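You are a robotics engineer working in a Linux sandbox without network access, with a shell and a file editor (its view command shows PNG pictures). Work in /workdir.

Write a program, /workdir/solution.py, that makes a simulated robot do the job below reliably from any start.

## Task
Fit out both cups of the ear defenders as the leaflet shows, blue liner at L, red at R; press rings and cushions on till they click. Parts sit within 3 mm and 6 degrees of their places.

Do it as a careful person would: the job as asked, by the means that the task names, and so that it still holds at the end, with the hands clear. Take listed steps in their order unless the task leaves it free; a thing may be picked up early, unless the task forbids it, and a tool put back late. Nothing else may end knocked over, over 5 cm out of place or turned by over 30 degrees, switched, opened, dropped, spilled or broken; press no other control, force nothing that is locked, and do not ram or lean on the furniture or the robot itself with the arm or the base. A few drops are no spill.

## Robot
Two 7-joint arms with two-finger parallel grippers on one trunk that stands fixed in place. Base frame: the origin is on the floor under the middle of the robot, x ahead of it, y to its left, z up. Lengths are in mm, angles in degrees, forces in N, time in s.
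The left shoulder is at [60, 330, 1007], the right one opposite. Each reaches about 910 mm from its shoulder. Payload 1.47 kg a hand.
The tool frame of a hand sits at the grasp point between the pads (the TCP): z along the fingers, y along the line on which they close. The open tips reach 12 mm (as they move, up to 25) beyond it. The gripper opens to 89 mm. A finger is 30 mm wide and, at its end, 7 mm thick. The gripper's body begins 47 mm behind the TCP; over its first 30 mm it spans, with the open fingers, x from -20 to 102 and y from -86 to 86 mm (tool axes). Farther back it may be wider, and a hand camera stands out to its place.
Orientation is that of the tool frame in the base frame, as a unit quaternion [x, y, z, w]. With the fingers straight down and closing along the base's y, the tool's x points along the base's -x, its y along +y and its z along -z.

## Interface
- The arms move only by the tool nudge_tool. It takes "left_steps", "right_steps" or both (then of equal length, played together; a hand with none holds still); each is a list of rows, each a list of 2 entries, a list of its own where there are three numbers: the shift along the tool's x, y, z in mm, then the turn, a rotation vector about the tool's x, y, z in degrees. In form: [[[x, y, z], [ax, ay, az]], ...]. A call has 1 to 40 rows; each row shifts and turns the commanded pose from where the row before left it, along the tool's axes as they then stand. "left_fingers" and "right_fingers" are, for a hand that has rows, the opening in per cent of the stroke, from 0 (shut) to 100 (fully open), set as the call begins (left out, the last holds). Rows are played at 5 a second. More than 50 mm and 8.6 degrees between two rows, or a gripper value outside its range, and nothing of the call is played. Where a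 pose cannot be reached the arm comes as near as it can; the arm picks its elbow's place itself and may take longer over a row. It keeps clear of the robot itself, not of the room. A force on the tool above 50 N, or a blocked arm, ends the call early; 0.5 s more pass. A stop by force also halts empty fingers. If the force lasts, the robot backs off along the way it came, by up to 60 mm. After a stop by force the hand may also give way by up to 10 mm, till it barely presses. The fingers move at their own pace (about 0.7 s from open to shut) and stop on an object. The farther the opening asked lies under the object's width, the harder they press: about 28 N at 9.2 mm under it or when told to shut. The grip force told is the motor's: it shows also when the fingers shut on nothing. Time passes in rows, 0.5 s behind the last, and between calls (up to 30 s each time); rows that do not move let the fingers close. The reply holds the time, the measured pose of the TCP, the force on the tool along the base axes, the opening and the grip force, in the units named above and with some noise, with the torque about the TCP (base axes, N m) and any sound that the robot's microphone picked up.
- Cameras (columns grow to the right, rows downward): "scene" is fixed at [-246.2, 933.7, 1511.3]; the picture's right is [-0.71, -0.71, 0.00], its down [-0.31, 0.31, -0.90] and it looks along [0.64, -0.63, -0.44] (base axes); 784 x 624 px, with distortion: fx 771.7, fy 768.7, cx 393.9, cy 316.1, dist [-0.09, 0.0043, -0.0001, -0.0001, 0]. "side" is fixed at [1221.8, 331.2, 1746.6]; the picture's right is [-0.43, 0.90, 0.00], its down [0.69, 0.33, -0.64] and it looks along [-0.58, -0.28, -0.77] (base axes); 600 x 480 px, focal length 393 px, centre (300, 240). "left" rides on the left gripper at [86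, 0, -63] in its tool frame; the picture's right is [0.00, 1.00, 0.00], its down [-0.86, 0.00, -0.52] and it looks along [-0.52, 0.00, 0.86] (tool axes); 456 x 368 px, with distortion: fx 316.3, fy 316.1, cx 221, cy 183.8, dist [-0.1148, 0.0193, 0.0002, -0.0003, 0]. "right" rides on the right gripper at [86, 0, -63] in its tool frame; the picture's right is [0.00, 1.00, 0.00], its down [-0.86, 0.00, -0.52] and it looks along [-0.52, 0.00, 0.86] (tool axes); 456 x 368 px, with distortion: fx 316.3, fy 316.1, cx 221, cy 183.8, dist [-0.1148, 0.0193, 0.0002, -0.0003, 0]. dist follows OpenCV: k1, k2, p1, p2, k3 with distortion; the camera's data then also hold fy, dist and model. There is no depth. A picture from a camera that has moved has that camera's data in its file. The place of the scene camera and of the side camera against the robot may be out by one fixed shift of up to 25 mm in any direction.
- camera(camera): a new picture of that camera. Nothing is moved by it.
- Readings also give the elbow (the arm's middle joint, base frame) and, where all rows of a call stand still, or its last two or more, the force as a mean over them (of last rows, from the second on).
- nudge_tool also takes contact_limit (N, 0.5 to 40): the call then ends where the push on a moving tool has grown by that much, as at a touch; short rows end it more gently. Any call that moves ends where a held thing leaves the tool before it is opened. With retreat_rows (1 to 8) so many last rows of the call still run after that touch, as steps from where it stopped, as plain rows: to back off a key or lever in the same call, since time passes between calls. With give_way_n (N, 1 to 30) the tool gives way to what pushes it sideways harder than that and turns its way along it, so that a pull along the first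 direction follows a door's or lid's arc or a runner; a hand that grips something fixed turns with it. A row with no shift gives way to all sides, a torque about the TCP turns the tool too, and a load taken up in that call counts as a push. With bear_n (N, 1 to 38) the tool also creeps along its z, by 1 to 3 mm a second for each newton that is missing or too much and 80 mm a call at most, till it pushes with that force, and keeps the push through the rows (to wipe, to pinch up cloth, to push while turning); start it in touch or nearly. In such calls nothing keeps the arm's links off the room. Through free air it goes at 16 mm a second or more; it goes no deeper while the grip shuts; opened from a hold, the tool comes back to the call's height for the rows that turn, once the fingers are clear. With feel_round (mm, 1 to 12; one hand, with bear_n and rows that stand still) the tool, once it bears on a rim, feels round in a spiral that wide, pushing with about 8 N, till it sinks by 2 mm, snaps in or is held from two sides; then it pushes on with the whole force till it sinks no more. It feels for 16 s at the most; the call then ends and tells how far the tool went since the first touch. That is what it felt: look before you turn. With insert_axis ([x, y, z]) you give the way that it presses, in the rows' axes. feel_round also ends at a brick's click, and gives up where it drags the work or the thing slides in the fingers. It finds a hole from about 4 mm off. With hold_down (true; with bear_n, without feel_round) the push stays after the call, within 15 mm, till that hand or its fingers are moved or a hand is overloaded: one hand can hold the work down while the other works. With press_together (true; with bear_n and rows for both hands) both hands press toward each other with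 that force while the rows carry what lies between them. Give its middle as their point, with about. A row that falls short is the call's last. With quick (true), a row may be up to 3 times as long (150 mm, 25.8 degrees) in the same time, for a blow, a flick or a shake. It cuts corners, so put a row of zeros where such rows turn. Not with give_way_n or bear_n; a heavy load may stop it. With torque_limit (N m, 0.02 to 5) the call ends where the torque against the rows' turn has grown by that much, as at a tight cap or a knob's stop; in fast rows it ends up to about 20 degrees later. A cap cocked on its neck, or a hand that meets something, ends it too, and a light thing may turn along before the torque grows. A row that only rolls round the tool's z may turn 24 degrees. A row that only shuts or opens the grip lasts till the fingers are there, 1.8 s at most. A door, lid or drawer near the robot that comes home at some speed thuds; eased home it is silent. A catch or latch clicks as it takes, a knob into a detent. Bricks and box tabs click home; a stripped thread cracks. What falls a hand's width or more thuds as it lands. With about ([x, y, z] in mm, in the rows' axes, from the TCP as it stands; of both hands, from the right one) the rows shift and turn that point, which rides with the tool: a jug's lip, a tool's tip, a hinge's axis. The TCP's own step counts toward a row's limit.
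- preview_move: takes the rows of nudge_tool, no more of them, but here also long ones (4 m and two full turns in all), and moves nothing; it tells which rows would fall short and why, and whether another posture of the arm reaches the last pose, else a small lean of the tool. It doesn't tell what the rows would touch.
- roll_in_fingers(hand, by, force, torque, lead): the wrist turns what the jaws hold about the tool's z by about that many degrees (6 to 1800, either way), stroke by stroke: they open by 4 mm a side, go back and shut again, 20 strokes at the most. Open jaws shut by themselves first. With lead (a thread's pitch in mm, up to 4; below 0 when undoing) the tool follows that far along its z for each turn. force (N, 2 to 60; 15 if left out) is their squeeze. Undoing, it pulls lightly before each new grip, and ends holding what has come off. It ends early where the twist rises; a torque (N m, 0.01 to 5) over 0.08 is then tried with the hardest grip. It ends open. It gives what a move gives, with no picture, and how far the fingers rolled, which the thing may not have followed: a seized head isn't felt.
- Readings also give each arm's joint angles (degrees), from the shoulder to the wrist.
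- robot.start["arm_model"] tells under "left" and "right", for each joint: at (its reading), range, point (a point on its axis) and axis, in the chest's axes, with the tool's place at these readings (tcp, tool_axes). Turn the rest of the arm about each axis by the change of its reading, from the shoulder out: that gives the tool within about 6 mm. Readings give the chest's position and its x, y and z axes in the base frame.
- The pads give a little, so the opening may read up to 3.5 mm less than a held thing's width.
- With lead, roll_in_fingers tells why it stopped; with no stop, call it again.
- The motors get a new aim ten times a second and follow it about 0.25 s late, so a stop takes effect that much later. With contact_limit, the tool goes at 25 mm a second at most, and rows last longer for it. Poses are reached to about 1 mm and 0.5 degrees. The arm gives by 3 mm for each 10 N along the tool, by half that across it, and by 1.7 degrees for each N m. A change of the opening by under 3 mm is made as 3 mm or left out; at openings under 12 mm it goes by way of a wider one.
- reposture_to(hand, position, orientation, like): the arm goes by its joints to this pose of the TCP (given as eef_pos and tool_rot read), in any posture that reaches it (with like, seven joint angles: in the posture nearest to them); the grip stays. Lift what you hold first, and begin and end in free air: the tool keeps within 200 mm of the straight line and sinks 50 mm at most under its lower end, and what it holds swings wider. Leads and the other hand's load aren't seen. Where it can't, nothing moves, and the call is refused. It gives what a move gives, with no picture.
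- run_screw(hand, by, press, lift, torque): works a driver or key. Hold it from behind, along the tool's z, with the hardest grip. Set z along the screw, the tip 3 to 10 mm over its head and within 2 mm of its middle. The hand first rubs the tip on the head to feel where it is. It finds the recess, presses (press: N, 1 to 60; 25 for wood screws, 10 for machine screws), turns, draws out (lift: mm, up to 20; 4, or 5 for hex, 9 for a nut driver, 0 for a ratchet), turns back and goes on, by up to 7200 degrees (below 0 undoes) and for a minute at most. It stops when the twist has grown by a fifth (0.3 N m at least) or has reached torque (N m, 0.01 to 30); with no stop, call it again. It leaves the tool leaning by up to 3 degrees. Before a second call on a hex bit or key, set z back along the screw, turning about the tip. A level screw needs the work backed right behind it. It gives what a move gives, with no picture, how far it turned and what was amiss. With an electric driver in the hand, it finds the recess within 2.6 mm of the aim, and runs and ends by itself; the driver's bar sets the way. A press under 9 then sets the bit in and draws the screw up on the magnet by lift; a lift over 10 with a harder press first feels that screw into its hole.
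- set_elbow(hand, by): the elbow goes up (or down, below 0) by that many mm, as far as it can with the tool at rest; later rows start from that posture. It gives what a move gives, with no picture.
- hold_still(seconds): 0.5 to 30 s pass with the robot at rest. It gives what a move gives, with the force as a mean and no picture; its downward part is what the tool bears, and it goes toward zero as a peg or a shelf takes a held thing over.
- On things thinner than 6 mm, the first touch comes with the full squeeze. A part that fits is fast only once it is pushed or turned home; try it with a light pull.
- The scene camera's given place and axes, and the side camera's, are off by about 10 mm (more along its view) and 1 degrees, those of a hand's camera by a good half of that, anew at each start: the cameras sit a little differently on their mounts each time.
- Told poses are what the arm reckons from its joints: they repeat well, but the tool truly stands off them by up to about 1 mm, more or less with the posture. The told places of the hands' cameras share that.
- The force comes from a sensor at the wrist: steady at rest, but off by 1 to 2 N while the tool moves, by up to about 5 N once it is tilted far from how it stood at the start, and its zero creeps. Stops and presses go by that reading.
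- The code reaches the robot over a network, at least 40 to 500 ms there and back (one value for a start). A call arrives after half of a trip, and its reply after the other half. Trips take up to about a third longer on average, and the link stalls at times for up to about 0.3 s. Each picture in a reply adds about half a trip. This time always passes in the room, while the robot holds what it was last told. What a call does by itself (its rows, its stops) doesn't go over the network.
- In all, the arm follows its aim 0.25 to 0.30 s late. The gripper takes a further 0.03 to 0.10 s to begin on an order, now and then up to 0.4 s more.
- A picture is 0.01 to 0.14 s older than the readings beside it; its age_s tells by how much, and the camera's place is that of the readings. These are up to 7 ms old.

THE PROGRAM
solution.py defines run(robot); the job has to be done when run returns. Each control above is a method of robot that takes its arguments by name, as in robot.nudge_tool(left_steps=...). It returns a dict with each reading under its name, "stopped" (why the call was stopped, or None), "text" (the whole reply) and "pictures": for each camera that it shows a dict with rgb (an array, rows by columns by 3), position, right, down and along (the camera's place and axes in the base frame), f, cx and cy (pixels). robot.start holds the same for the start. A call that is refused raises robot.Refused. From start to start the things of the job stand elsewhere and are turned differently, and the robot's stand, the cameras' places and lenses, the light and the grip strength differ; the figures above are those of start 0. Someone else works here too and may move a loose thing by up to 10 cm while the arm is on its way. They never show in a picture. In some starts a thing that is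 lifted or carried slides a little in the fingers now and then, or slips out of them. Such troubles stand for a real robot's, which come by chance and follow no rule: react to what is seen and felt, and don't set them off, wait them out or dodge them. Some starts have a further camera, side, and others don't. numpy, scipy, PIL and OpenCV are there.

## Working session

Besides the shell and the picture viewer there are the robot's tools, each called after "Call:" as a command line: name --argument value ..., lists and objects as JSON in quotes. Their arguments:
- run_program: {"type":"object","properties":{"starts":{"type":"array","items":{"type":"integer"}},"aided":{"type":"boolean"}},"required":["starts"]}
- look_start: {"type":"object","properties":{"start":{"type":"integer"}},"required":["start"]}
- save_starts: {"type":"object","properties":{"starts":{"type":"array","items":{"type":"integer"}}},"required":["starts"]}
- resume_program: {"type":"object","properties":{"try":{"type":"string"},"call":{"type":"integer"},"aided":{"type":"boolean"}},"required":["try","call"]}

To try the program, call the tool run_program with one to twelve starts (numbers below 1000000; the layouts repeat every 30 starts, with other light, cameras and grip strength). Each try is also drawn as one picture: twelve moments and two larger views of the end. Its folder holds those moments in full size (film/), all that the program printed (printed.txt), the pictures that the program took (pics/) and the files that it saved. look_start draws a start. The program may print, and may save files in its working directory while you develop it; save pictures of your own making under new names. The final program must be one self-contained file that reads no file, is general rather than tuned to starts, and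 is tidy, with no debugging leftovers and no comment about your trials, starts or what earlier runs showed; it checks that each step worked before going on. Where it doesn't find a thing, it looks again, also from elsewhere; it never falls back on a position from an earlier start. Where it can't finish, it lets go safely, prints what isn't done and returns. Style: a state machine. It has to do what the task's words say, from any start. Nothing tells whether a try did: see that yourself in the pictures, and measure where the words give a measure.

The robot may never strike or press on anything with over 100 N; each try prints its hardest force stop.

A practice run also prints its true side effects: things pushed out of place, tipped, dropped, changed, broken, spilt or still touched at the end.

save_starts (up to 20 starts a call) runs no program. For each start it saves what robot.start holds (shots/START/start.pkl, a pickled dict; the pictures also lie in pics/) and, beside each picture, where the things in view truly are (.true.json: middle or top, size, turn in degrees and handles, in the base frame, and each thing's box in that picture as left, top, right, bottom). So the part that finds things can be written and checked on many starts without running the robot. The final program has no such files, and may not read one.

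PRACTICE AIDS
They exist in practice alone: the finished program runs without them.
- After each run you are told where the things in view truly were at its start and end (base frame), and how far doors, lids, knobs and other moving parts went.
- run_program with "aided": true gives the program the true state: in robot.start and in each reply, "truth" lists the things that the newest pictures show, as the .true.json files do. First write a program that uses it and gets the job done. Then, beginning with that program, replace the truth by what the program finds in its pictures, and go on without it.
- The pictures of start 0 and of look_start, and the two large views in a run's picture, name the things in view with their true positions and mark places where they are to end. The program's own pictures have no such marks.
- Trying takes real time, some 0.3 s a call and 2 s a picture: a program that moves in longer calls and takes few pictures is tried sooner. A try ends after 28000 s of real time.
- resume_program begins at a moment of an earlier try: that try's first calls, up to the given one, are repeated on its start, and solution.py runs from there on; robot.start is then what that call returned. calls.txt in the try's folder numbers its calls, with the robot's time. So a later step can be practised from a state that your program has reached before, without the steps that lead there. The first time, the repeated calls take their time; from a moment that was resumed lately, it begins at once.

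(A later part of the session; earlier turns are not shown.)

```bash
cd /workdir; cat src/g_job.py
```

```text
# ---------------------------------------------------------------- the job

class Stuck(Exception):
    """The job can't go on."""


class Job:
    """The state machine. A state does one thing, checks it, and gives the next state."""

    MOST_VISITS = 8              # to one state within one step
    BENCH_X = 660.0              # the middle of what the arms can work on
    FAR, NEAR = 370.0, 195.0     # the camera's distances for an overview and for a close look

    def __init__(self, robot):
        self.robot = robot
        self.hands = [Hand(robot, "left"), Hand(robot, "right")]
        self.hand = self.hands[0]    # the one at work; the other one rests
        self.trays = []
        self.loose = []              # (kind, pose) of the parts that lie about
        self.defenders = None
        self.sides = {}              # the side of the defenders that each letter is on
        self.done = 0                # how many of the steps
        self.begin_step()

    def begin_step(self):
        self.part = None             # where this step's part was last seen lying
        self.in_hand = None          # its pose in the tool's frame while it is held
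        self.on_cup = False
        self.presses, self.pressed_home = 0, False
        self.visits = Counter()

    def run(self):
        state = self.prepare
        try:
            while state:
                self.visits[state.__name__] += 1
                if self.visits[state.__name__] > self.MOST_VISITS:
                    raise Stuck(f"'{state.__name__}' fails again and again")
                state = state()
        except (Stuck, self.robot.Refused) as trouble:
            self.give_up(trouble)

    # ------------------------------------------------------------ what is known

    @property
    def kind(self):
        return STEPS[self.done][0]

    def cup(self, letter=None):
        """A cup's frame on the table; of this step's cup, if no letter is given."""
        return self.defenders @ Pose((CUP_X, self.sides[letter or STEPS[self.done][1]] * CUP_Y, 0))

    def last_in(self, letter=None):
        """The kind of part that last went home in a cup, or None."""
        kinds = [kind for kind, where in STEPS[:self.done] if where == (letter or STEPS[self.done][1])]
        return kinds[-1] if kinds else None

    def mouth(self, letter=None):
        """How high a cup stands now."""
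        last = self.last_in(letter)
        return max(CUP_RIM, last.seat + last.height if last else 0)

    def looks(self):
        """What the defenders should show now."""
        steps = STEPS[:self.done + self.on_cup]
        last = {self.sides.get(letter): kind for kind, letter in steps}
        return defenders_shape({side: cup_top(last.get(side)) for side in (1, -1)})

    @property
    def edge(self):
        """The table reaches at least as near to the robot as the trays on it."""
        return min(tray(TRAY.edges[:, :3])[:, 0].min() for tray in self.trays)

    def floor_at(self, point):
        in_tray = any(np.abs(tray.inverse()(point)[:2]).max() < 105 for tray in self.trays)
        return TABLE + TRAY_FLOOR * in_tray

    def room(self, above=TABLE):
        """The room between all that stands higher than `above`, except this step's part."""
        areas = [self.defenders(area) for area in defenders_areas()]
        areas += [pose(kind.outline) for kind, pose in self.loose if apart(pose.p, self.part.p) > 15]
        rims = [tray(oval(108, 108, TRAY_RIM, power=20)[:, :3]) for tray in self.trays]
        return Room(*([outline for outline in group if outline[:, 2].max() > above] for group in (areas, rims)))

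    def free_place(self):
        """The place nearest to where the part lay at which it lies flat and is easy to take."""
        room, kind, start = self.room(), self.kind, self.part.facing(0)
        body = np.vstack([kind.outline, kind.outline / 2])
        for distance, direction in itertools.product(range(0, 160, 10), (6, 5, 7, 4, 8, 3, 9, 2, 10, 1, 11, 0)):
            shift = turn("z", 30 * direction) @ [distance, 0, 0]
            place = Pose.level(*(start.p + shift)[:2], self.floor_at(start.p + shift), start.yaw)
            if (room(place(body)).min() > 4 and min(stand_offs(room, kind, place) or [0]) >= 6
                    and self.edge + 45 < place.p[0] < self.edge + 230 and self.hand.lean_for(place)):
                return place
        raise Stuck(f"there is no free place for the {kind.name}")

    # ------------------------------------------------------------ looking

    def use(self, hand):
        if hand is not self.hand:
            self.hand.rest()
            self.hand = hand
        if hand.wound_up:
            hand.rest()

    def use_nearer_hand(self, point):
        self.use(min(self.hands, key=lambda hand: apart(hand.shoulder, point)))

    def take_stock(self, view):
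        """Bring the list of loose parts up to date with a picture."""
        def is_loose(pose):
            fitted = [self.cup(letter).p for _, letter in STEPS[:self.done]]
            return self.edge - 20 < pose.p[0] < self.edge + 280 and all(apart(pose.p, p) > 25 for p in fitted)

        seen = [(kind, pose) for kind, pose in view.parts() if is_loose(pose)]
        self.loose = seen + [(kind, pose) for kind, pose in self.loose
                             if view.share_in_sight(pose(kind.outline)) < 0.9
                             and all(apart(pose.p, other.p) > 35 for _, other in seen)]

    def overview(self, point):
        """Look down from high up, and note the tray and the parts that show."""
        view = self.hand.look_at(point, self.FAR)
        tray = view.tray()
        if tray and view.share_in_sight(tray(TRAY.edges[:, :3])) > 0.7:
            self.trays = [tray] + [other for other in self.trays if apart(other.p, tray.p) > 200]
        if self.trays:
            self.take_stock(view)
        return view

    def follow_defenders(self, view):
        """Find the defenders where they should be; tells whether they are."""
        pose = view.find_near(self.looks(), [self.defenders], 12, LEVEL)
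        if pose:
            self.defenders = pose
        return bool(pose)

    def see_held(self, view):
        """Measure how the part sits in the fingers; gives its pose, or None if it doesn't show there."""
        kind, guess = self.kind, view.tool @ self.in_hand
        guesses = [guess.changed(np.array([0, 0, sag, 0, dip, 0])) for sag, dip in ((0, 0), (-4, 0), (0, 9), (0, -9))]
        shape = kind.shape if kind is RING else kind.shape.narrowed(view.opening / kind.width)
        slid = view.fit(shape, guess, SLID, (10, 5, 2.5))[0]
        pose = view.confirm(shape, guess, [slid, view.find_near(shape, guesses, 10, IN_FINGERS)])
        if pose is None or not self.hand.holds:
            return None
        self.in_hand = view.tool.inverse() @ pose
        return pose

    def see_askew(self, view, point):
        """This step's part near the point, however it leans; None if it isn't there."""
        ground = on_table(*point[:2])
        planes = [Pose(ground + UP * height) for height in (2, 12, 22, 33, 44, 58)]
        for tilt, direction, under in itertools.product((12, 24, 36), range(0, 360, 45), (2, 24)):
            axis = turn("z", direction) @ [tilt, 0, 0]
            planes.append(Pose(ground + UP * (under + 35 * math.sin(math.radians(tilt))), spin(axis)))
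        found = view.find(self.kind.shape, planes, (35, 35), 90, 1.6, FREE, 12)
        return found[0][1] if found else None

    # ------------------------------------------------------------ states: getting ready

    def prepare(self):
        for hand in self.hands:
            hand.turn_out()
        return self.survey

    def survey(self):
        """Each hand finds the tray on its side, and from the parts in it how its camera sits."""
        for hand in self.hands:
            if hand.mount is hand.told_mount:
                self.use(hand)
                if not self.calibrate():
                    return self.survey
        return self.find_defenders

    def calibrate(self):
        hand = self.hand
        x, y = ((0, 270), (30, 180), (-40, 350), (50, 350))[(self.visits["survey"] - 1) % 4]
        views = [hand.look_at(on_table(self.BENCH_X + x, y * hand.outward), self.FAR)]
        heights = (-8, 2, 12)
        tray = views[0].tray(heights)
        parts = [(kind, pose) for kind, pose in views[0].parts(heights) if tray and apart(pose.p, tray.p) < 115]
        if len(parts) < 2:
            return False
        for aside, heading in ((55, 0), (0, 38), (0, -38), (-55, 0)):
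            views.append(hand.look_at(on_table(tray.p[0] - 10, tray.p[1] + aside), 230, heading))
        sightings = []
        for view, (number, (kind, pose)) in itertools.product(views, enumerate(parts)):
            guesses = [Pose.level(*pose.p[:2], TABLE + height, pose.yaw) for height in (-8, -2, 4, 10, 16)]
            seen = view.find_near(kind.shape, guesses, 20, (3, 3, 4, 0, 0, 5))
            if seen:
                lying = Pose((*seen.p[:2], TABLE + TRAY_FLOOR), seen.R)
                sightings.append((view, number, lying, view.trace(kind.shape, seen, 2)))
        if len({view for view, *_ in sightings}) < len(views):
            return False
        mount, agreement = solve_mount(hand.told_mount, sightings)
        if agreement < 0.7:
            return False
        hand.mount = mount
        self.overview(on_table(tray.p[0] - 25, tray.p[1]))
        return True

    def find_defenders(self):
        """Look for the defenders, first where they were last, and read their tags."""
        spots = [on_table(self.BENCH_X + x, y) for x, y in ((20, 0), (-30, 70), (70, -70), (70, 70), (-30, -70))]
        for spot in ([self.defenders.p - [25, 0, 0]] if self.defenders else []) + spots:
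            view = self.overview(spot)
            plane, reach = view.ground(0)
            for _, pose in view.find(self.looks(), [plane], reach, 180, 2.0, LEVEL, 8):
                sides = view.tags(pose)
                if sorted(sides.values()) == [-1, 1]:
                    self.defenders, self.sides = pose, sides
                    return self.arrange
        raise Stuck("the ear defenders are nowhere to be seen")

    def arrange(self):
        """Slide the defenders by their band till they face the robot and both arms reach both cups."""
        areas = [tray(TRAY.edges[:, :3]) for tray in self.trays] + [pose(kind.outline) for kind, pose in self.loose
                                                                     if apart(pose.p, self.defenders.p) > 115]
        planner = SlidePlanner(self.hands, self.defenders, Room(areas), self.edge)
        plan = planner.plan() if planner.is_needed() else None
        if plan is None:
            return self.check if self.on_cup else self.choose_part
        hand, grip, lean, way = plan
        self.use(hand)
        planned = self.defenders
        view = hand.look_at(planned((-15, 0, 0)), 260, np.clip(wrap((planned @ grip).yaw), -30, 30))
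        if not self.follow_defenders(view):
            return self.find_defenders
        grip = self.defenders @ grip
        if hand.come_down(tips_at(grip.p, grip.yaw, lean, 10), opening=34):
            hand.grip(0)
            if 5 < hand.opening < 16:
                hold = self.defenders.inverse() @ hand.pose
                hand.move(*(pose @ hold for pose in way), pace=20, contact_limit=12)
                self.defenders = Pose.level(*(hand.pose @ hold.inverse()).p[:2], TABLE, (hand.pose @ hold.inverse()).yaw)
            hand.grip(30)
        hand.rise_to(CLEAR, pace=15)
        return self.find_defenders

    # ------------------------------------------------------------ states: fetching a part

    def choose_part(self):
        if self.done == len(STEPS):
            return self.finish
        poses = [pose for kind, pose in self.loose if kind is self.kind]
        if not poses:
            return self.search_part
        self.part = min(poses, key=lambda pose: apart(pose.p, self.cup().p))
        self.use_nearer_hand(self.part.p)
        return self.approach

    def search_part(self):
        """Look over the bench for a part that isn't where it should be."""
        spots = [tray.p - [25, 0, 0] for tray in self.trays] + [on_table(self.edge + 110, y) for y in (0, 140, -140, 400, -400)]
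        last = self.part.p if self.part else self.hand.tips
        for spot in [on_table(*last[:2])] + sorted(spots, key=lambda spot: apart(spot, last)):
            self.use_nearer_hand(spot)
            view = self.overview(spot)
            if any(kind is self.kind for kind, _ in self.loose):
                return self.choose_part
            for point in view.patches(self.kind.shape):
                self.part = self.see_askew(view, point)
                if self.part and all(apart(self.part.p, self.cup(letter).p) > 25 for _, letter in STEPS[:self.done]):
                    return self.approach
        raise Stuck(f"the {self.kind.name} is nowhere to be seen")

    def approach(self):
        """Look at the part from close by, and see whether it can be taken as it lies."""
        kind, expected = self.kind, self.part
        view = self.hand.look_at(expected.p, self.NEAR)
        self.take_stock(view)
        flat = [pose for other, pose in self.loose if other is kind and apart(pose.p, expected.p) < 50]
        self.part = flat[0] if flat else self.see_askew(view, expected.p)
        if self.part is None:
            self.part = expected
            return self.search_part
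        if apart(self.part.p, expected.p) > 15:
            return self.approach
        if flat:
            lying = Pose.level(*self.part.p[:2], self.floor_at(self.part.p), self.part.yaw)
            self.part = view.fit(kind.shape, lying, LEVEL)[0]
        return self.pick

    def pick(self):
        """Take the part by its two long sides."""
        hand, kind, part = self.hand, self.kind, self.part.facing(0)
        lean = hand.lean_for(part, self.cup().shifted(UP * CUP_RIM))
        offs = stand_offs(self.room(above=part.p[2] + kind.hold - 1), kind, part)
        if lean is None or offs is None or part.tilt > 10:
            return self.shove
        opening, shut = kind.width + sum(offs), kind.width - kind.squeeze

        def grip_pose():
            return tips_at(part((-8, (offs[0] - offs[1]) / 2, kind.hold)), part.yaw, lean,
                           kind.width if kind is RING else shut)

        if not hand.come_down(grip_pose().shifted(UP * (kind.height + 6)), opening):
            return self.approach
        part = hand.look().find_near(kind.shape, [part], 5, LEVEL if part.tilt < 1 else NEARLY_LEVEL)
        if part is None:
            return self.approach
        hand.go(grip_pose().shifted(UP * (kind.height + 3)), within=1.2)
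        if hand.sink(hand.pose.p[2] - grip_pose().p[2], force=3, pace=3):
            return self.shove if self.visits["pick"] % 2 == 0 else self.approach
        hand.grip(shut)
        self.part, self.in_hand = part, hand.pose.inverse() @ part
        self.in_hand.p[1] = 0
        self.loose = [(other, pose) for other, pose in self.loose if apart(pose.p, part.p) > 15]
        self.on_cup = False
        return self.carry

    def shove(self):
        """Draw the part with the shut fingers, set on it or in its hole, to where it is easy to take."""
        hand, kind, part, place = self.hand, self.kind, self.part, self.free_place()
        level = Pose.level(*part.p, 0)
        lean = hand.lean_for(level)
        if lean is None:
            raise Stuck(f"the {kind.name} is out of reach")
        if hand.come_down(tips_at(part((0, 0, kind.height)) + [-5, 0, 8], 0, lean, 0), opening=0):
            hand.sink(hand.tips[2] - self.floor_at(part.p) - 3, force=3, pace=2)
            shift = (place.p - part.p) * [1, 1, 0]
            shift *= 1 + (10 if kind.clicks else 3) / max(np.linalg.norm(shift), 1)
            hand.move(hand.pose.shifted(shift), pace=4, contact_limit=10)
            self.part = place
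        self.on_cup = False
        return self.approach

    def put_down(self):
        """Lay the held part down in a free place, and look for the defenders anew."""
        hand, place = self.hand, self.free_place()
        goal = place.shifted(UP) @ self.in_hand.inverse()
        hand.go(Pose((*goal.p[:2], hand.pose.p[2]), goal.R), pace=25)
        hand.sink(hand.pose.p[2] - goal.p[2], force=3)
        hand.grip(self.kind.width + 10)
        self.in_hand, self.part = None, place
        self.loose.append((self.kind, place))
        return self.find_defenders

    # ------------------------------------------------------------ states: fitting it

    def carry(self):
        """Bring the part over the loop of the band, where it is in one picture with both cups."""
        hand, cup = self.hand, self.cup()
        height = max(self.mouth(letter) for letter in self.sides) + 14
        goal = self.defenders @ Pose((-28, 0, height)) @ self.in_hand.inverse()
        hand.rise_to(TABLE + height + self.kind.hold, pace=12)
        arrived = hand.holds and hand.go(goal, pace=25)
        view = hand.look()
        held = self.see_held(view)
        if held is None:
            return self.part_lost
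        if not arrived:
            if not hand.reply["stopped"]:
                hand.rest()
            return self.carry
        if held.tilt > 15 or hand.lean_for(cup.shifted(UP * CUP_RIM), leans=[180 - hand.pose.tilt]) is None:
            return self.put_down
        view.hide(held(self.kind.outline * [1.06, 1.06, 1]))
        if not self.follow_defenders(view):
            return self.put_down
        return self.set_in

    def set_in(self):
        """Line the part up over the cup, lower it into the mouth and let it go."""
        hand, kind, cup = self.hand, self.kind, self.cup()
        over = cup.shifted(UP * (self.mouth() + 4))
        for _ in range(3):
            goal = over @ self.in_hand.inverse()
            arrived = hand.go(Pose((*goal.p[:2], max(goal.p[2], hand.pose.p[2])), goal.R), goal, pace=15, within=1.2)
            view = hand.look()
            held = self.see_held(view)
            if held is None:
                return self.part_lost
            view.hide(held(kind.outline * [1.06, 1.06, 1]))
            if held.tilt > 15 or view.agreement(self.looks(), self.defenders) < 0.5:
                return self.carry
            if apart(held.p, over.p) < 1.2 and abs(wrap(held.yaw - over.yaw)) < 2 and held.tilt < 4:
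                break
        else:
            if not arrived:
                return self.carry
        hand.sink(min(held.p[2] - kind.seat - 1, hand.tips[2] - CUP_RIM - 0.8) - TABLE, force=3, pace=2)
        hand.grip(kind.width + 10)
        hand.rise_to(hand.tips[2] + 20, pace=7)
        self.in_hand, self.on_cup, self.presses, self.pressed_home = None, True, 0, False
        return self.check

    def part_lost(self):
        """The part doesn't show where it should: lay it down if the fingers still feel it, else look for it."""
        if self.in_hand and self.hand.holds:
            return self.put_down
        self.in_hand, self.part = None, Pose(on_table(*self.hand.tips[:2]))
        return self.search_part

    def check(self):
        """See how the part sits on its cup."""
        hand, kind = self.hand, self.kind
        view = hand.look_at(self.cup()((-12, 0, kind.seat)), self.NEAR, self.cup().yaw)
        if not self.follow_defenders(view):
            return self.find_defenders
        cup = self.cup()
        seat = cup.shifted(UP * (kind.seat + 2 * (kind.clicks and not self.pressed_home)))
        part = view.confirm(kind.shape, seat, [view.find_near(kind.shape, [seat], 6, NEARLY_LEVEL)])
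        part = part or self.see_askew(view, cup.p)
        if part is None:
            self.on_cup = False
            return self.part_lost
        self.part = part = part.facing(cup.yaw)
        off = seat.inverse() @ part
        aside, turned = apart(off.p, (0, 0)), abs(off.yaw)
        if self.pressed_home and aside < 3 and turned < 6 and off.tilt < 6:
            print(f"The {kind.name} is home at {STEPS[self.done][1]}.")
            self.done += 1
            self.begin_step()
            return self.choose_part
        if self.presses < 3 and (aside < 6 and turned < 10 or off.p[2] + kind.seat < self.mouth() - 6):
            return self.press
        return self.pick

    def press(self):
        """Press the part home: foam lightly, till it is felt at its depth; a ring or cushion till it clicks."""
        hand, kind, cup, part = self.hand, self.kind, self.cup(), self.part
        uphill = -(cup.R.T @ part.R[:, 2])[:2] * 200
        if kind.clicks:
            spot, opening = (np.clip(uphill[0], -12, 12) * (self.presses > 0), 0), 46
        else:
            spot, opening = np.clip(uphill, (-24, -14), (8, 14)), 0
        point = cup((*spot, max(self.mouth(), part(kind.outline)[:, 2].max() - TABLE) + 5))
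        lean = hand.lean_for(Pose(point, cup.R), leans=(12, *LEANS)) or LEANS[-1]
        snaps = hand.snaps
        if hand.come_down(tips_at(point, cup.yaw, lean, opening), opening):
            hand.sink(hand.tips[2] - TABLE - kind.seat, force=3, pace=2)
            if kind.clicks:
                hand.bear(min(38, 31 + 4 * self.presses))
            elif hand.tips[2] < TABLE + kind.seat + kind.height + 1.5:
                self.pressed_home = True
            else:
                hand.bear(5 + 2 * self.presses)
        hand.rise_to(CLEAR)
        self.presses += 1
        self.pressed_home |= kind.clicks and hand.snaps > snaps
        return self.check

    # ------------------------------------------------------------ states: ending

    def finish(self):
        for hand in self.hands:
            hand.rest()
        print("Both cups are fitted out.")

    def give_up(self, trouble):
        """Lay down what is held, take the hands away, and tell what is left."""
        print(f"Stopped: {trouble}.")
        print("Not done:", ", ".join(f"{kind.name} at {letter}" for kind, letter in STEPS[self.done:]))
        with suppress(Stuck, self.robot.Refused):
            if self.in_hand and self.hand.holds:
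                self.put_down()
        with suppress(self.robot.Refused):
            self.hand.rest()


def run(robot):
    Job(robot).run()
```

```bash
cd /workdir; cat dbg.py; echo ------; cat res.py; echo -----; cat x2.py; echo ----; cat mk.sh ed.py lg.sh sm.sh vw.py dev.py; ls runs
```

```text
# ---- development logging (not part of the final program)
import pickle as _pk, time as _tm, traceback as _tb
_TR=[None]; _EXTRA=False; _LOG=[]; _VIEWS=[]; _J=[]
np.set_printoptions(precision=1,suppress=True,linewidth=200)
def _ps(p): return 'None' if p is None else f"{p.p} y{p.yaw:.1f} t{p.tilt:.1f}"
_play=Hand.play; _look=Hand.look
def _p(self,rows,opening=None,**o):
    r=_play(self,rows,opening,**o); q=self.reply
    extra={k:v for k,v in q.items() if not k.startswith(('left','right','chest','stop')) and k not in('clock','text','pictures','truth')}
    _LOG.append(f"  {q['clock']:.0f} {self.side[0]} n{len(rows)} {'' if opening is None else 'o%.0f'%opening} {' '.join(f'{k[0]}{k[1]}{x:g}' for k,x in o.items() if np.isscalar(x))} {self.tips} y{self.pose.yaw:.0f} l{180-self.pose.tilt:.0f} op{self.read('opening')} g{self.read('grasp_force')} F{np.round(self.read('contact_force')).astype(int)} j{np.round(self.read('joint angles')).astype(int)[2:]} {'STOP '+str(r)[8:75] if r else ''} {extra or ''}")
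    return r
def _l(self):
    v=_look(self); v.index=len(_VIEWS)
    _VIEWS.append(dict(told=(self.told_mount.p,self.told_mount.R),picture=v.picture,tool=(v.tool.p,v.tool.R),opening=v.opening,mount=(self.mount.p,self.mount.R),side=self.side,t=self.reply['clock'],line=len(_LOG),state=_J[-1] if _J else None,job=_snap()))
    tr=_TR[0]; _VIEWS[-1]['truth']=tr
    _LOG.append(f"  picture {v.index}")
    return v
_JOB=[]
def _snap():
    j=_JOB[0]; f=lambda p: None if p is None else (p.p,p.R)
    return dict(done=j.done,on_cup=j.on_cup,defenders=f(j.defenders),part=f(j.part),in_hand=f(j.in_hand),sides=j.sides,trays=[f(t) for t in j.trays],loose=[(KINDS.index(k),f(p)) for k,p in j.loose])
Hand.play=_p; Hand.look=_l
def _wrap(cls,name,after):
    f=getattr(cls,name)
    def g(self,*a,**k):
        r=f(self,*a,**k); t=after(self,r,*a)
        if t: _LOG.append('## '+t)
        return r
    g.__name__=name; setattr(cls,name,g)
def _state(name):
    f=getattr(Job,name)
    def g(self):
        _JOB[:]=[self]
        if _EXTRA and name=='carry' and _J[-1]=='pick': _J.append('gripped'); self.hand.look()
        _J.append(name); _LOG.append(f'== {self.done} {name}'); return f(self)
    g.__name__=name; setattr(Job,name,g)
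for _n in 'prepare survey find_defenders arrange choose_part search_part approach pick shove put_down carry set_in part_lost check press finish'.split():
    if hasattr(Job,_n): _state(_n)
_find=View.find
def _f(self,thing,*a,**k):
    r=_find(self,thing,*a,**k); self.merit=r[0][0] if r else -1; return r
View.find=_f
_wrap(View,'find_near',lambda s,r,th,g,*a:None if _J[-1]=='survey' or g[0].p[2]>752 and _J[-1] in('carry','set_in','check') else f"near m{s.merit:.2f} "+('None' if r is None else f"{_ps(r)} d {(g[0].inverse()@r).p} {spin_of((g[0].inverse()@r).R)}"))
_wrap(View,'confirm',lambda s,r,th,e,o:'conf '+('None' if r is None else 'same' if r is e else f'{(e.inverse()@r).p} {spin_of((e.inverse()@r).R)}')+' '+' '.join('-' if p is None else '%.2f'%s.likeness(th,p,s.agreement(th,p)) for p in (e,*o)))
_wrap(Job,'see_askew',lambda s,r,v,*a:f'askew m{v.merit:.2f} {_ps(r)}')
_wrap(Job,'take_stock',lambda s,r,*a:'stock '+' '.join(f"{k.name[:3]}{p.p[:2].round().astype(int)}" for k,p in s.loose)+' trays '+' '.join(f"{t.p[:2].round().astype(int)}" for t in s.trays))
_wrap(Job,'find_defenders',lambda s,r:f'defenders {_ps(s.defenders)} {s.sides}')
_wrap(Job,'free_place',lambda s,r:f'free place {_ps(r)}')
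_wrap(Job,'calibrate',lambda s,r:f'mount {r} {(s.hand.told_mount.inverse()@s.hand.mount).p} {10*spin_of((s.hand.told_mount.inverse()@s.hand.mount).R)}')
_wrap(SlidePlanner,'plan',lambda s,r:'plan '+('None' if r is None else f'{r[0].side} lean {r[2]} to {_ps(r[3][-1])}'))
_wrap(Hand,'cross',lambda s,r,*a:None if r else 'CROSS FAILED')
_wrap(Hand,'go',lambda s,r,*a:None if r else f'GO FAILED {(s.pose.inverse()@a[-1]).p} {spin_of((s.pose.inverse()@a[-1]).R)}')
_print=print
def print(*a):
    t=' '.join(str(x) for x in a); _LOG.append('>> '+t)
    if 'is home' not in t and 'Not done' not in t: _print(t)
_run=run
def run(robot):
    t=_tm.process_time(); rp=robot.reposture_to
    def _rp(**k):
        r=rp(**k); _LOG.append(f"  REPOSTURE {k['hand']} {r['clock']:.0f} j{np.round(r[k['hand']+'_joint angles']).astype(int)} {r['stopped']}"); return r
    def _cam(**k):
        r=robot.camera(**k); _TR[0]=r.get('truth'); return r
    class RB:
        def __getattr__(s,n): return _rp if n=='reposture_to' else _cam if n=='camera' else getattr(robot,n)
    try: _run(RB())
    except Exception: _LOG.append(_tb.format_exc()); raise
    finally:
        _LOG.append(f'cpu {_tm.process_time()-t:.0f}')
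        open('log.txt','w').write('\n'.join(_LOG)+'\n'); _pk.dump(_VIEWS,open('views.pkl','wb'))
------
"""res.py run picture code_file_or_state : build solution.py that resumes at that picture"""
import sys,pickle,glob,os,numpy as np
run,idx,what=sys.argv[1],int(sys.argv[2]),sys.argv[3]
V=pickle.load(open(f'runs/{run}/views.pkl','rb')); d=V[idx]
call=[int(l.split()[0]) for l in open(f'runs/{run}/calls.txt') if l.split()[-1]=='camera'][-len(V):][idx]
M={v['side']:(v['told'],v['mount']) for v in V[:idx+1]}
M.update(V[0].get('mounts',{}))
S=dict(job=d['job'],M=M,side=d['side'])
src=''.join(open(f).read() for f in sorted(glob.glob('src/[a-z]_*.py')))
code=open(what).read() if os.path.exists(what) else f'def exp(job):\n    return job.{what}\n'
hook=f'''
import pickle as _pk0
_S=_pk0.loads({pickle.dumps(S)!r})
{code}
def run(robot):
    robot.start['pictures']={{s:dict(position=[0,0,0],right=[1,0,0],down=[0,1,0],along=[0,0,1]) for s in ('left','right')}}
    job=Job(robot); P=lambda t: None if t is None else Pose(*t); j=_S['job']
    for h in job.hands: h.told_mount,h.mount=map(P,_S['M'][h.side])
    job.hand=job.hands[_S['side']=='right']
    job.done,job.on_cup,job.sides=j['done'],j['on_cup'],j['sides']
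    job.defenders,job.part,job.in_hand=P(j['defenders']),P(j['part']),P(j['in_hand'])
    job.trays=[P(t) for t in j['trays']]; job.loose=[(KINDS[k],P(p)) for k,p in j.get('loose',[])]
    _JOB[:]=[job]; _J.append('exp')
    def prepare(): return exp(job)
    job.prepare=prepare
    job.run()
'''
open('solution.py','w').write(src+hook+open('dbg.py').read())
print('resume',run,'call',call)
-----
def exp(job):
    hand=job.hand
    def see(kind,at):
        v=hand.look_at(at,195); job.take_stock(v)
        p=min((p for k,p in job.loose if k is kind),key=lambda p:apart(p.p,at)).facing(0); return Pose.level(*p.p[:2],754,p.yaw)
    for kind,at,cs in ((PAD,job.part.p,(26,30,-26,'end')),(BLUE_LINER,np.array([627,241,754]),(20,28,-24,'end'))):
      part=see(kind,at)
      for c in cs:
        lean=20; tw=0
        if c=='end': w=78; x=-8; tw=-90; lean=10
        else:
            w=56*(1-(abs(c)/39)**2.4)**(1/2.4); x=c if c>0 else c-min(28,(kind.height-kind.hold-3)/math.tan(math.radians(lean)))
        shut=w-kind.squeeze
        g=part@Pose.level(0,0,kind.hold,tw)@tips_at((x,0,0),0,lean,shut)
        ok=hand.come_down(g,w+5); hand.grip(shut); g0=hand.read('grasp_force')
        hand.move(hand.pose.shifted(UP*15),pace=8); hand.move(hand.pose.shifted([0,-4,0]),pace=8); hand.look(); g1=hand.read('grasp_force')
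        hand.sink(14,3); hand.grip(w+6); 
        new=see(kind,part.p); print(kind.name[:4],c,ok,g0,g1,(part.inverse()@new).p,round(new.yaw-part.yaw)); part=new
----
#!/bin/bash
cd /workdir; cat src/[a-z]_*.py dbg.py > solution.py; python3 -c "import solution"; python3 -m pyflakes solution.py 2>/dev/null | head
def sub(f,a,b,n=1):
    f='/workdir/'+f; s=open(f).read(); assert s.count(a)==n,(f,a,s.count(a)); open(f,'w').write(s.replace(a,b))
def between(f,a,b,new):
    f='/workdir/'+f; s=open(f).read(); assert s.count(a)==1,(f,a,s.count(a)); i=s.index(a); j=s.index(b,i+len(a)); open(f,'w').write(s[:i]+new+s[j:])
#!/bin/bash
# compact log: lg.sh run from to width
sed -n "${2:-1},${3:-\$}p" runs/$1*/log.txt | sed -E "s/in row ([0-9]+) \((left|right) hand\)/\1/; s/: the force on the tool changed.{0,22}/ touch/; s/\[ +/[/g; s/ +\]/]/g; s/ +/ /g" | cut -c1-${4:-150}
#!/bin/bash
# summary of a run: sm.sh run_start from to
grep -E '^(==|## (conf|near|ask|NOT|GO|CROSS|free|plan|def)|>>)|STOP|snap|thud|REPOST|Error|File' runs/$1/log.txt | sed -E "s/in row ([0-9]+) \((left|right) hand\)/\1/; s/: the force on the tool changed.{0,22}/ touch/; s/\[ +/[/g; s/ +\]/]/g; s/ +/ /g; s/ d \[.*//" | cut -c1-125 | awk '/^==/{printf "%s%s", (p?" ":""), $0; p=1; next} {if(p)printf " | "; p=0; print}' | sed -n "${2:-1},${3:-\$}p"
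from dev import *
import sys
def views(run):
    f=(glob.glob(f'runs/{run}/views.pkl') or glob.glob(f'runs/{run}*/views.pkl'))[0]; out=[]
    for i,d in enumerate(pickle.load(open(f,'rb'))):
        v=View(d['picture'],Pose(*d['tool']),d['opening'],Pose(*d['mount'])); v.d=d; v.index=i; out.append(v)
    return out
if __name__=='__main__':
    V=views(sys.argv[1]); ids=[i for i in eval(sys.argv[2]) if i<len(V)]; ims=[]
    for i in ids:
        im=V[i].rgb[...,::-1].astype(np.uint8).copy(); cv2.putText(im,str(i),(5,25),0,.9,(0,255,255),2); ims.append(im)
    mont(ims,'view/a.png',int(sys.argv[3]) if len(sys.argv)>3 else 5,float(sys.argv[4]) if len(sys.argv)>4 else .7)
def calviews(s,run='006'):
    V=views(f'{run}_start{s}')
    for v in V: v.set_mount(Pose(*pickle.load(open(f'runs/{run}_start{s}/mount_{v.d["side"]}.pkl','rb'))))
    return V
def top(v,F,z,half=(130,120),step=.35,grid=20):
    pix,xs,ys=v.plan(F@Pose((0,0,z)),half,step); im=v.read(v.rgb,pix,cv2.INTER_CUBIC)[::-1,::-1,::-1].clip(0,255).astype(np.uint8).copy()
    to=lambda x,y:(int(round((ys[-1]-y)/step)),int(round((xs[-1]-x)/step)))
    if grid:
      for x in range(-200,201,grid):
        for y in range(-200,201,grid): cv2.circle(im,to(x,y),1,(255,255,0) if x and y else (0,0,255),-1)
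    return im,to
import pickle, glob, json, time
exec(''.join(open(f).read() for f in sorted(glob.glob('/workdir/src/[a-z]_*.py'))))
from mont import mont
np.set_printoptions(precision=1,suppress=True,linewidth=170)
def draw(v,items,scale=1.0):
    im=cv2.resize(v.rgb[...,::-1].astype(np.uint8),None,fx=scale,fy=scale,interpolation=cv2.INTER_CUBIC)
    c=cv2.resize(v.clear,im.shape[1::-1]); im[cv2.Canny(c,10,20)>0]=(0,120,255)
    for th,pose,txt in items:
        for u in v.pixels(pose(v.contours(th,pose).reshape(-1,3))): cv2.circle(im,tuple(np.rint(((u+.5)*scale-.5)*16).astype(int)),8,(255,0,255),-1,cv2.LINE_AA,4)
        u=v.pixels(pose.p[None])[0]*scale; cv2.putText(im,txt,(int(u[0])-30,int(u[1])),0,.45,(0,255,255),1)
    return im
003_start2
004_start5
005_start6
006_start0
006_start12
006_start14
006_start22
007_start34
008_start34
008_start35
008_start36
009_start34
010_start35
010_start36
010_start37
011_start37
011_start38
011_start39
011_start40
011_start41
012_start38
013_start38
```

View /workdir/start0/pics/000_scene.png

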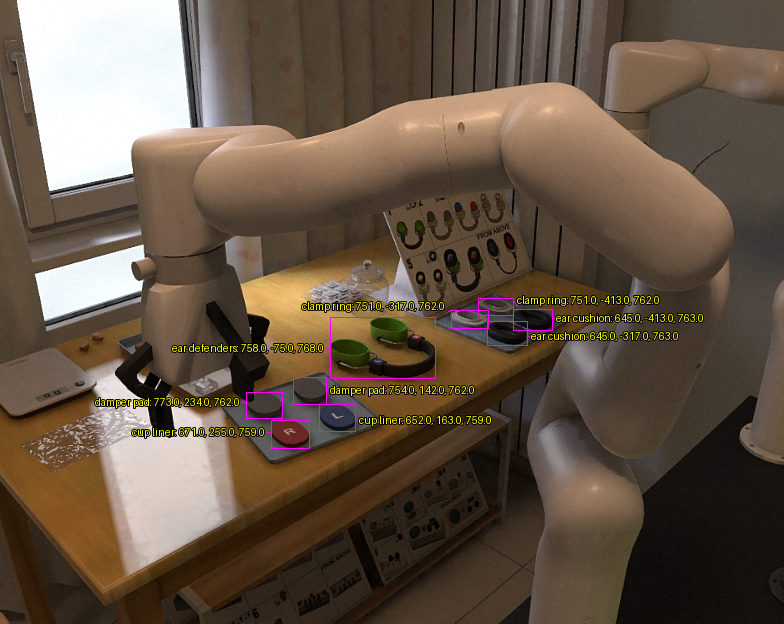

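```bash
cd /workdir; python3 vw.py 011_start41 "[59,60,61,62,63,64]" 3 1.0; cp view/a.png view/b.png; python3 vw.py 011_start38 "[15,16,17,18,19,20]" 3 1.0; ./sm.sh 011_start41 | tail -22; ./sm.sh 011_start38 | head -30
```

```text
 360 r n12 be31 [675.6 -14.5 790.] y1 l13 op46.0 g7.7 F[-7 -4 31] j[-4 77 -4 44 30] {'heard': 'snap'}
 361 r n4 [670.7 -16.9 793.] y1 l12 op46.4 g0.0 F[0 0 0] j[-4 78 -3 46 29] STOP 3: the held thing left the tool; the commande
== 5 check | ## near m0.81 [630.4 48.6 750.] y0.5 t0.0
## conf same 0.99 1.00
>> The clamp ring is home at R.
== 6 choose_part == 6 approach == 6 pick | ## near m0.90 [544. -150.8 754.] y0.6 t0.0
== 6 carry | ## conf same 0.93 0.89 0.89
## near m0.83 [630.6 48.6 750.] y0.5 t0.0
== 6 set_in | ## conf same 0.76 0.79 0.86
== 6 check | ## near m0.62 [631.1 48.4 750.] y0.5 t0.0
## conf same 1.00 0.97
== 6 press |  396 r n14 co3 [670.4 115.6 809.7] y0 l20 op46.0 g0.1 F[0 0 0] j[-6 56 -10 51 44] STOP 5 touch
 399 r n12 be31 [674.1 118.7 808.2] y0 l21 op47.9 g8.0 F[-8 -5 31] j[-6 55 -10 50 45] {'heard': 'snap'}
== 6 check | ## near m0.77 [633.2 50. 750.] y0.6 t0.0
## conf same 0.96 0.97
>> The cushion is home at L.
== 7 choose_part == 7 approach == 7 pick | ## near m0.84 [548. -246.8 754.] y4.7 t0.0
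== 7 carry |  424 r n15 [598.5 49.8 828.9] y1 l20 op55.1 g0.1 F[0 0 0] j[-10 95 -10 36 45] STOP 14: the held thing left the tool; the comm
## GO FAILED [-1.3 0.1 0.1] [0. 0. -0.2]
## conf None 0.08 0.11 -
== 7 part_lost == 7 search_part == 7 choose_part == 7 approach == 7 pick == 7 shove | >> Stopped: there is no free place for the cushion.
>> Not done: cushion at R
== 0 prepare == 0 survey == 0 find_defenders | ## defenders [689.6 20. 750.] y163.3 t0.0 {'L': 1, 'R': -1}
== 0 arrange | ## plan left lean 30 to [639.6 60. 750.] y67.3 t0.0
## near m0.66 [691. 20.5 750.] y163.2 t0.0
== 0 find_defenders | ## defenders [637.8 66. 750.] y70.3 t0.0 {'L': 1, 'R': -1}
== 0 arrange | ## plan left lean 12 to [637.8 46. 750.] y4.3 t0.0
## near m0.62 [637.9 66.2 750.] y70.2 t0.0
== 0 find_defenders | ## defenders [640.2 44.3 750.] y3.1 t0.0 {'L': 1, 'R': -1}
== 0 arrange == 0 choose_part == 0 approach == 0 approach == 0 pick == 0 shove | ## free place [720.2 254.7 754.] y-9.7 t0.0
 137 l n13 co3 [720.4 263.4 770.1] y0 l20 op0.0 g22.8 F[0 0 0] j[20 96 -31 27 27] STOP 6 touch
== 0 approach == 0 pick == 0 shove | ## free place [720.4 254.6 754.] y-9.5 t0.0
 149 l n13 co3 [720.5 263.3 769.6] y-0 l20 op0.0 g21.8 F[0 0 1] j[19 97 -29 27 26] STOP 7 touch
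== 0 approach == 0 pick == 0 shove | ## free place [720.5 254.5 754.] y-9.7 t0.0
 161 l n13 co3 [720.8 263.3 770.] y-0 l20 op0.0 g22.7 F[0 0 0] j[17 97 -28 26 25] STOP 6 touch
== 0 approach == 0 pick == 0 shove | ## free place [720.7 254.6 754.] y-9.5 t0.0
 173 l n13 co3 [721.3 262.2 769.8] y-0 l20 op0.0 g23.0 F[0 0 0] j[16 97 -27 26 25] STOP 7 touch
== 0 approach == 0 pick == 0 shove | ## free place [720.4 254.7 754.] y-9.3 t0.0
 185 l n13 co3 [721.4 263.7 769.6] y0 l20 op0.0 g21.9 F[0 0 0] j[16 97 -26 26 23] STOP 7 touch
== 0 approach == 0 pick == 0 shove | ## free place [720.6 254.6 754.] y-9.5 t0.0
 197 l n13 co3 [721.1 262.5 770.] y-0 l20 op0.0 g22.2 F[0 0 0] j[15 97 -24 25 23] STOP 7 touch
== 0 approach == 0 pick == 0 shove | ## free place [720.6 254.7 754.] y-9.3 t0.0
 210 l n13 co3 [721.2 263.3 769.9] y0 l19 op0.0 g22.4 F[0 0 0] j[14 97 -23 26 22] STOP 6 touch
>> Stopped: 'approach' fails again and again.
>> Not done: damper pad at L, damper pad at R, blue liner at L, red liner at R, clamp ring at L, clamp ring at R, cushion at 
```

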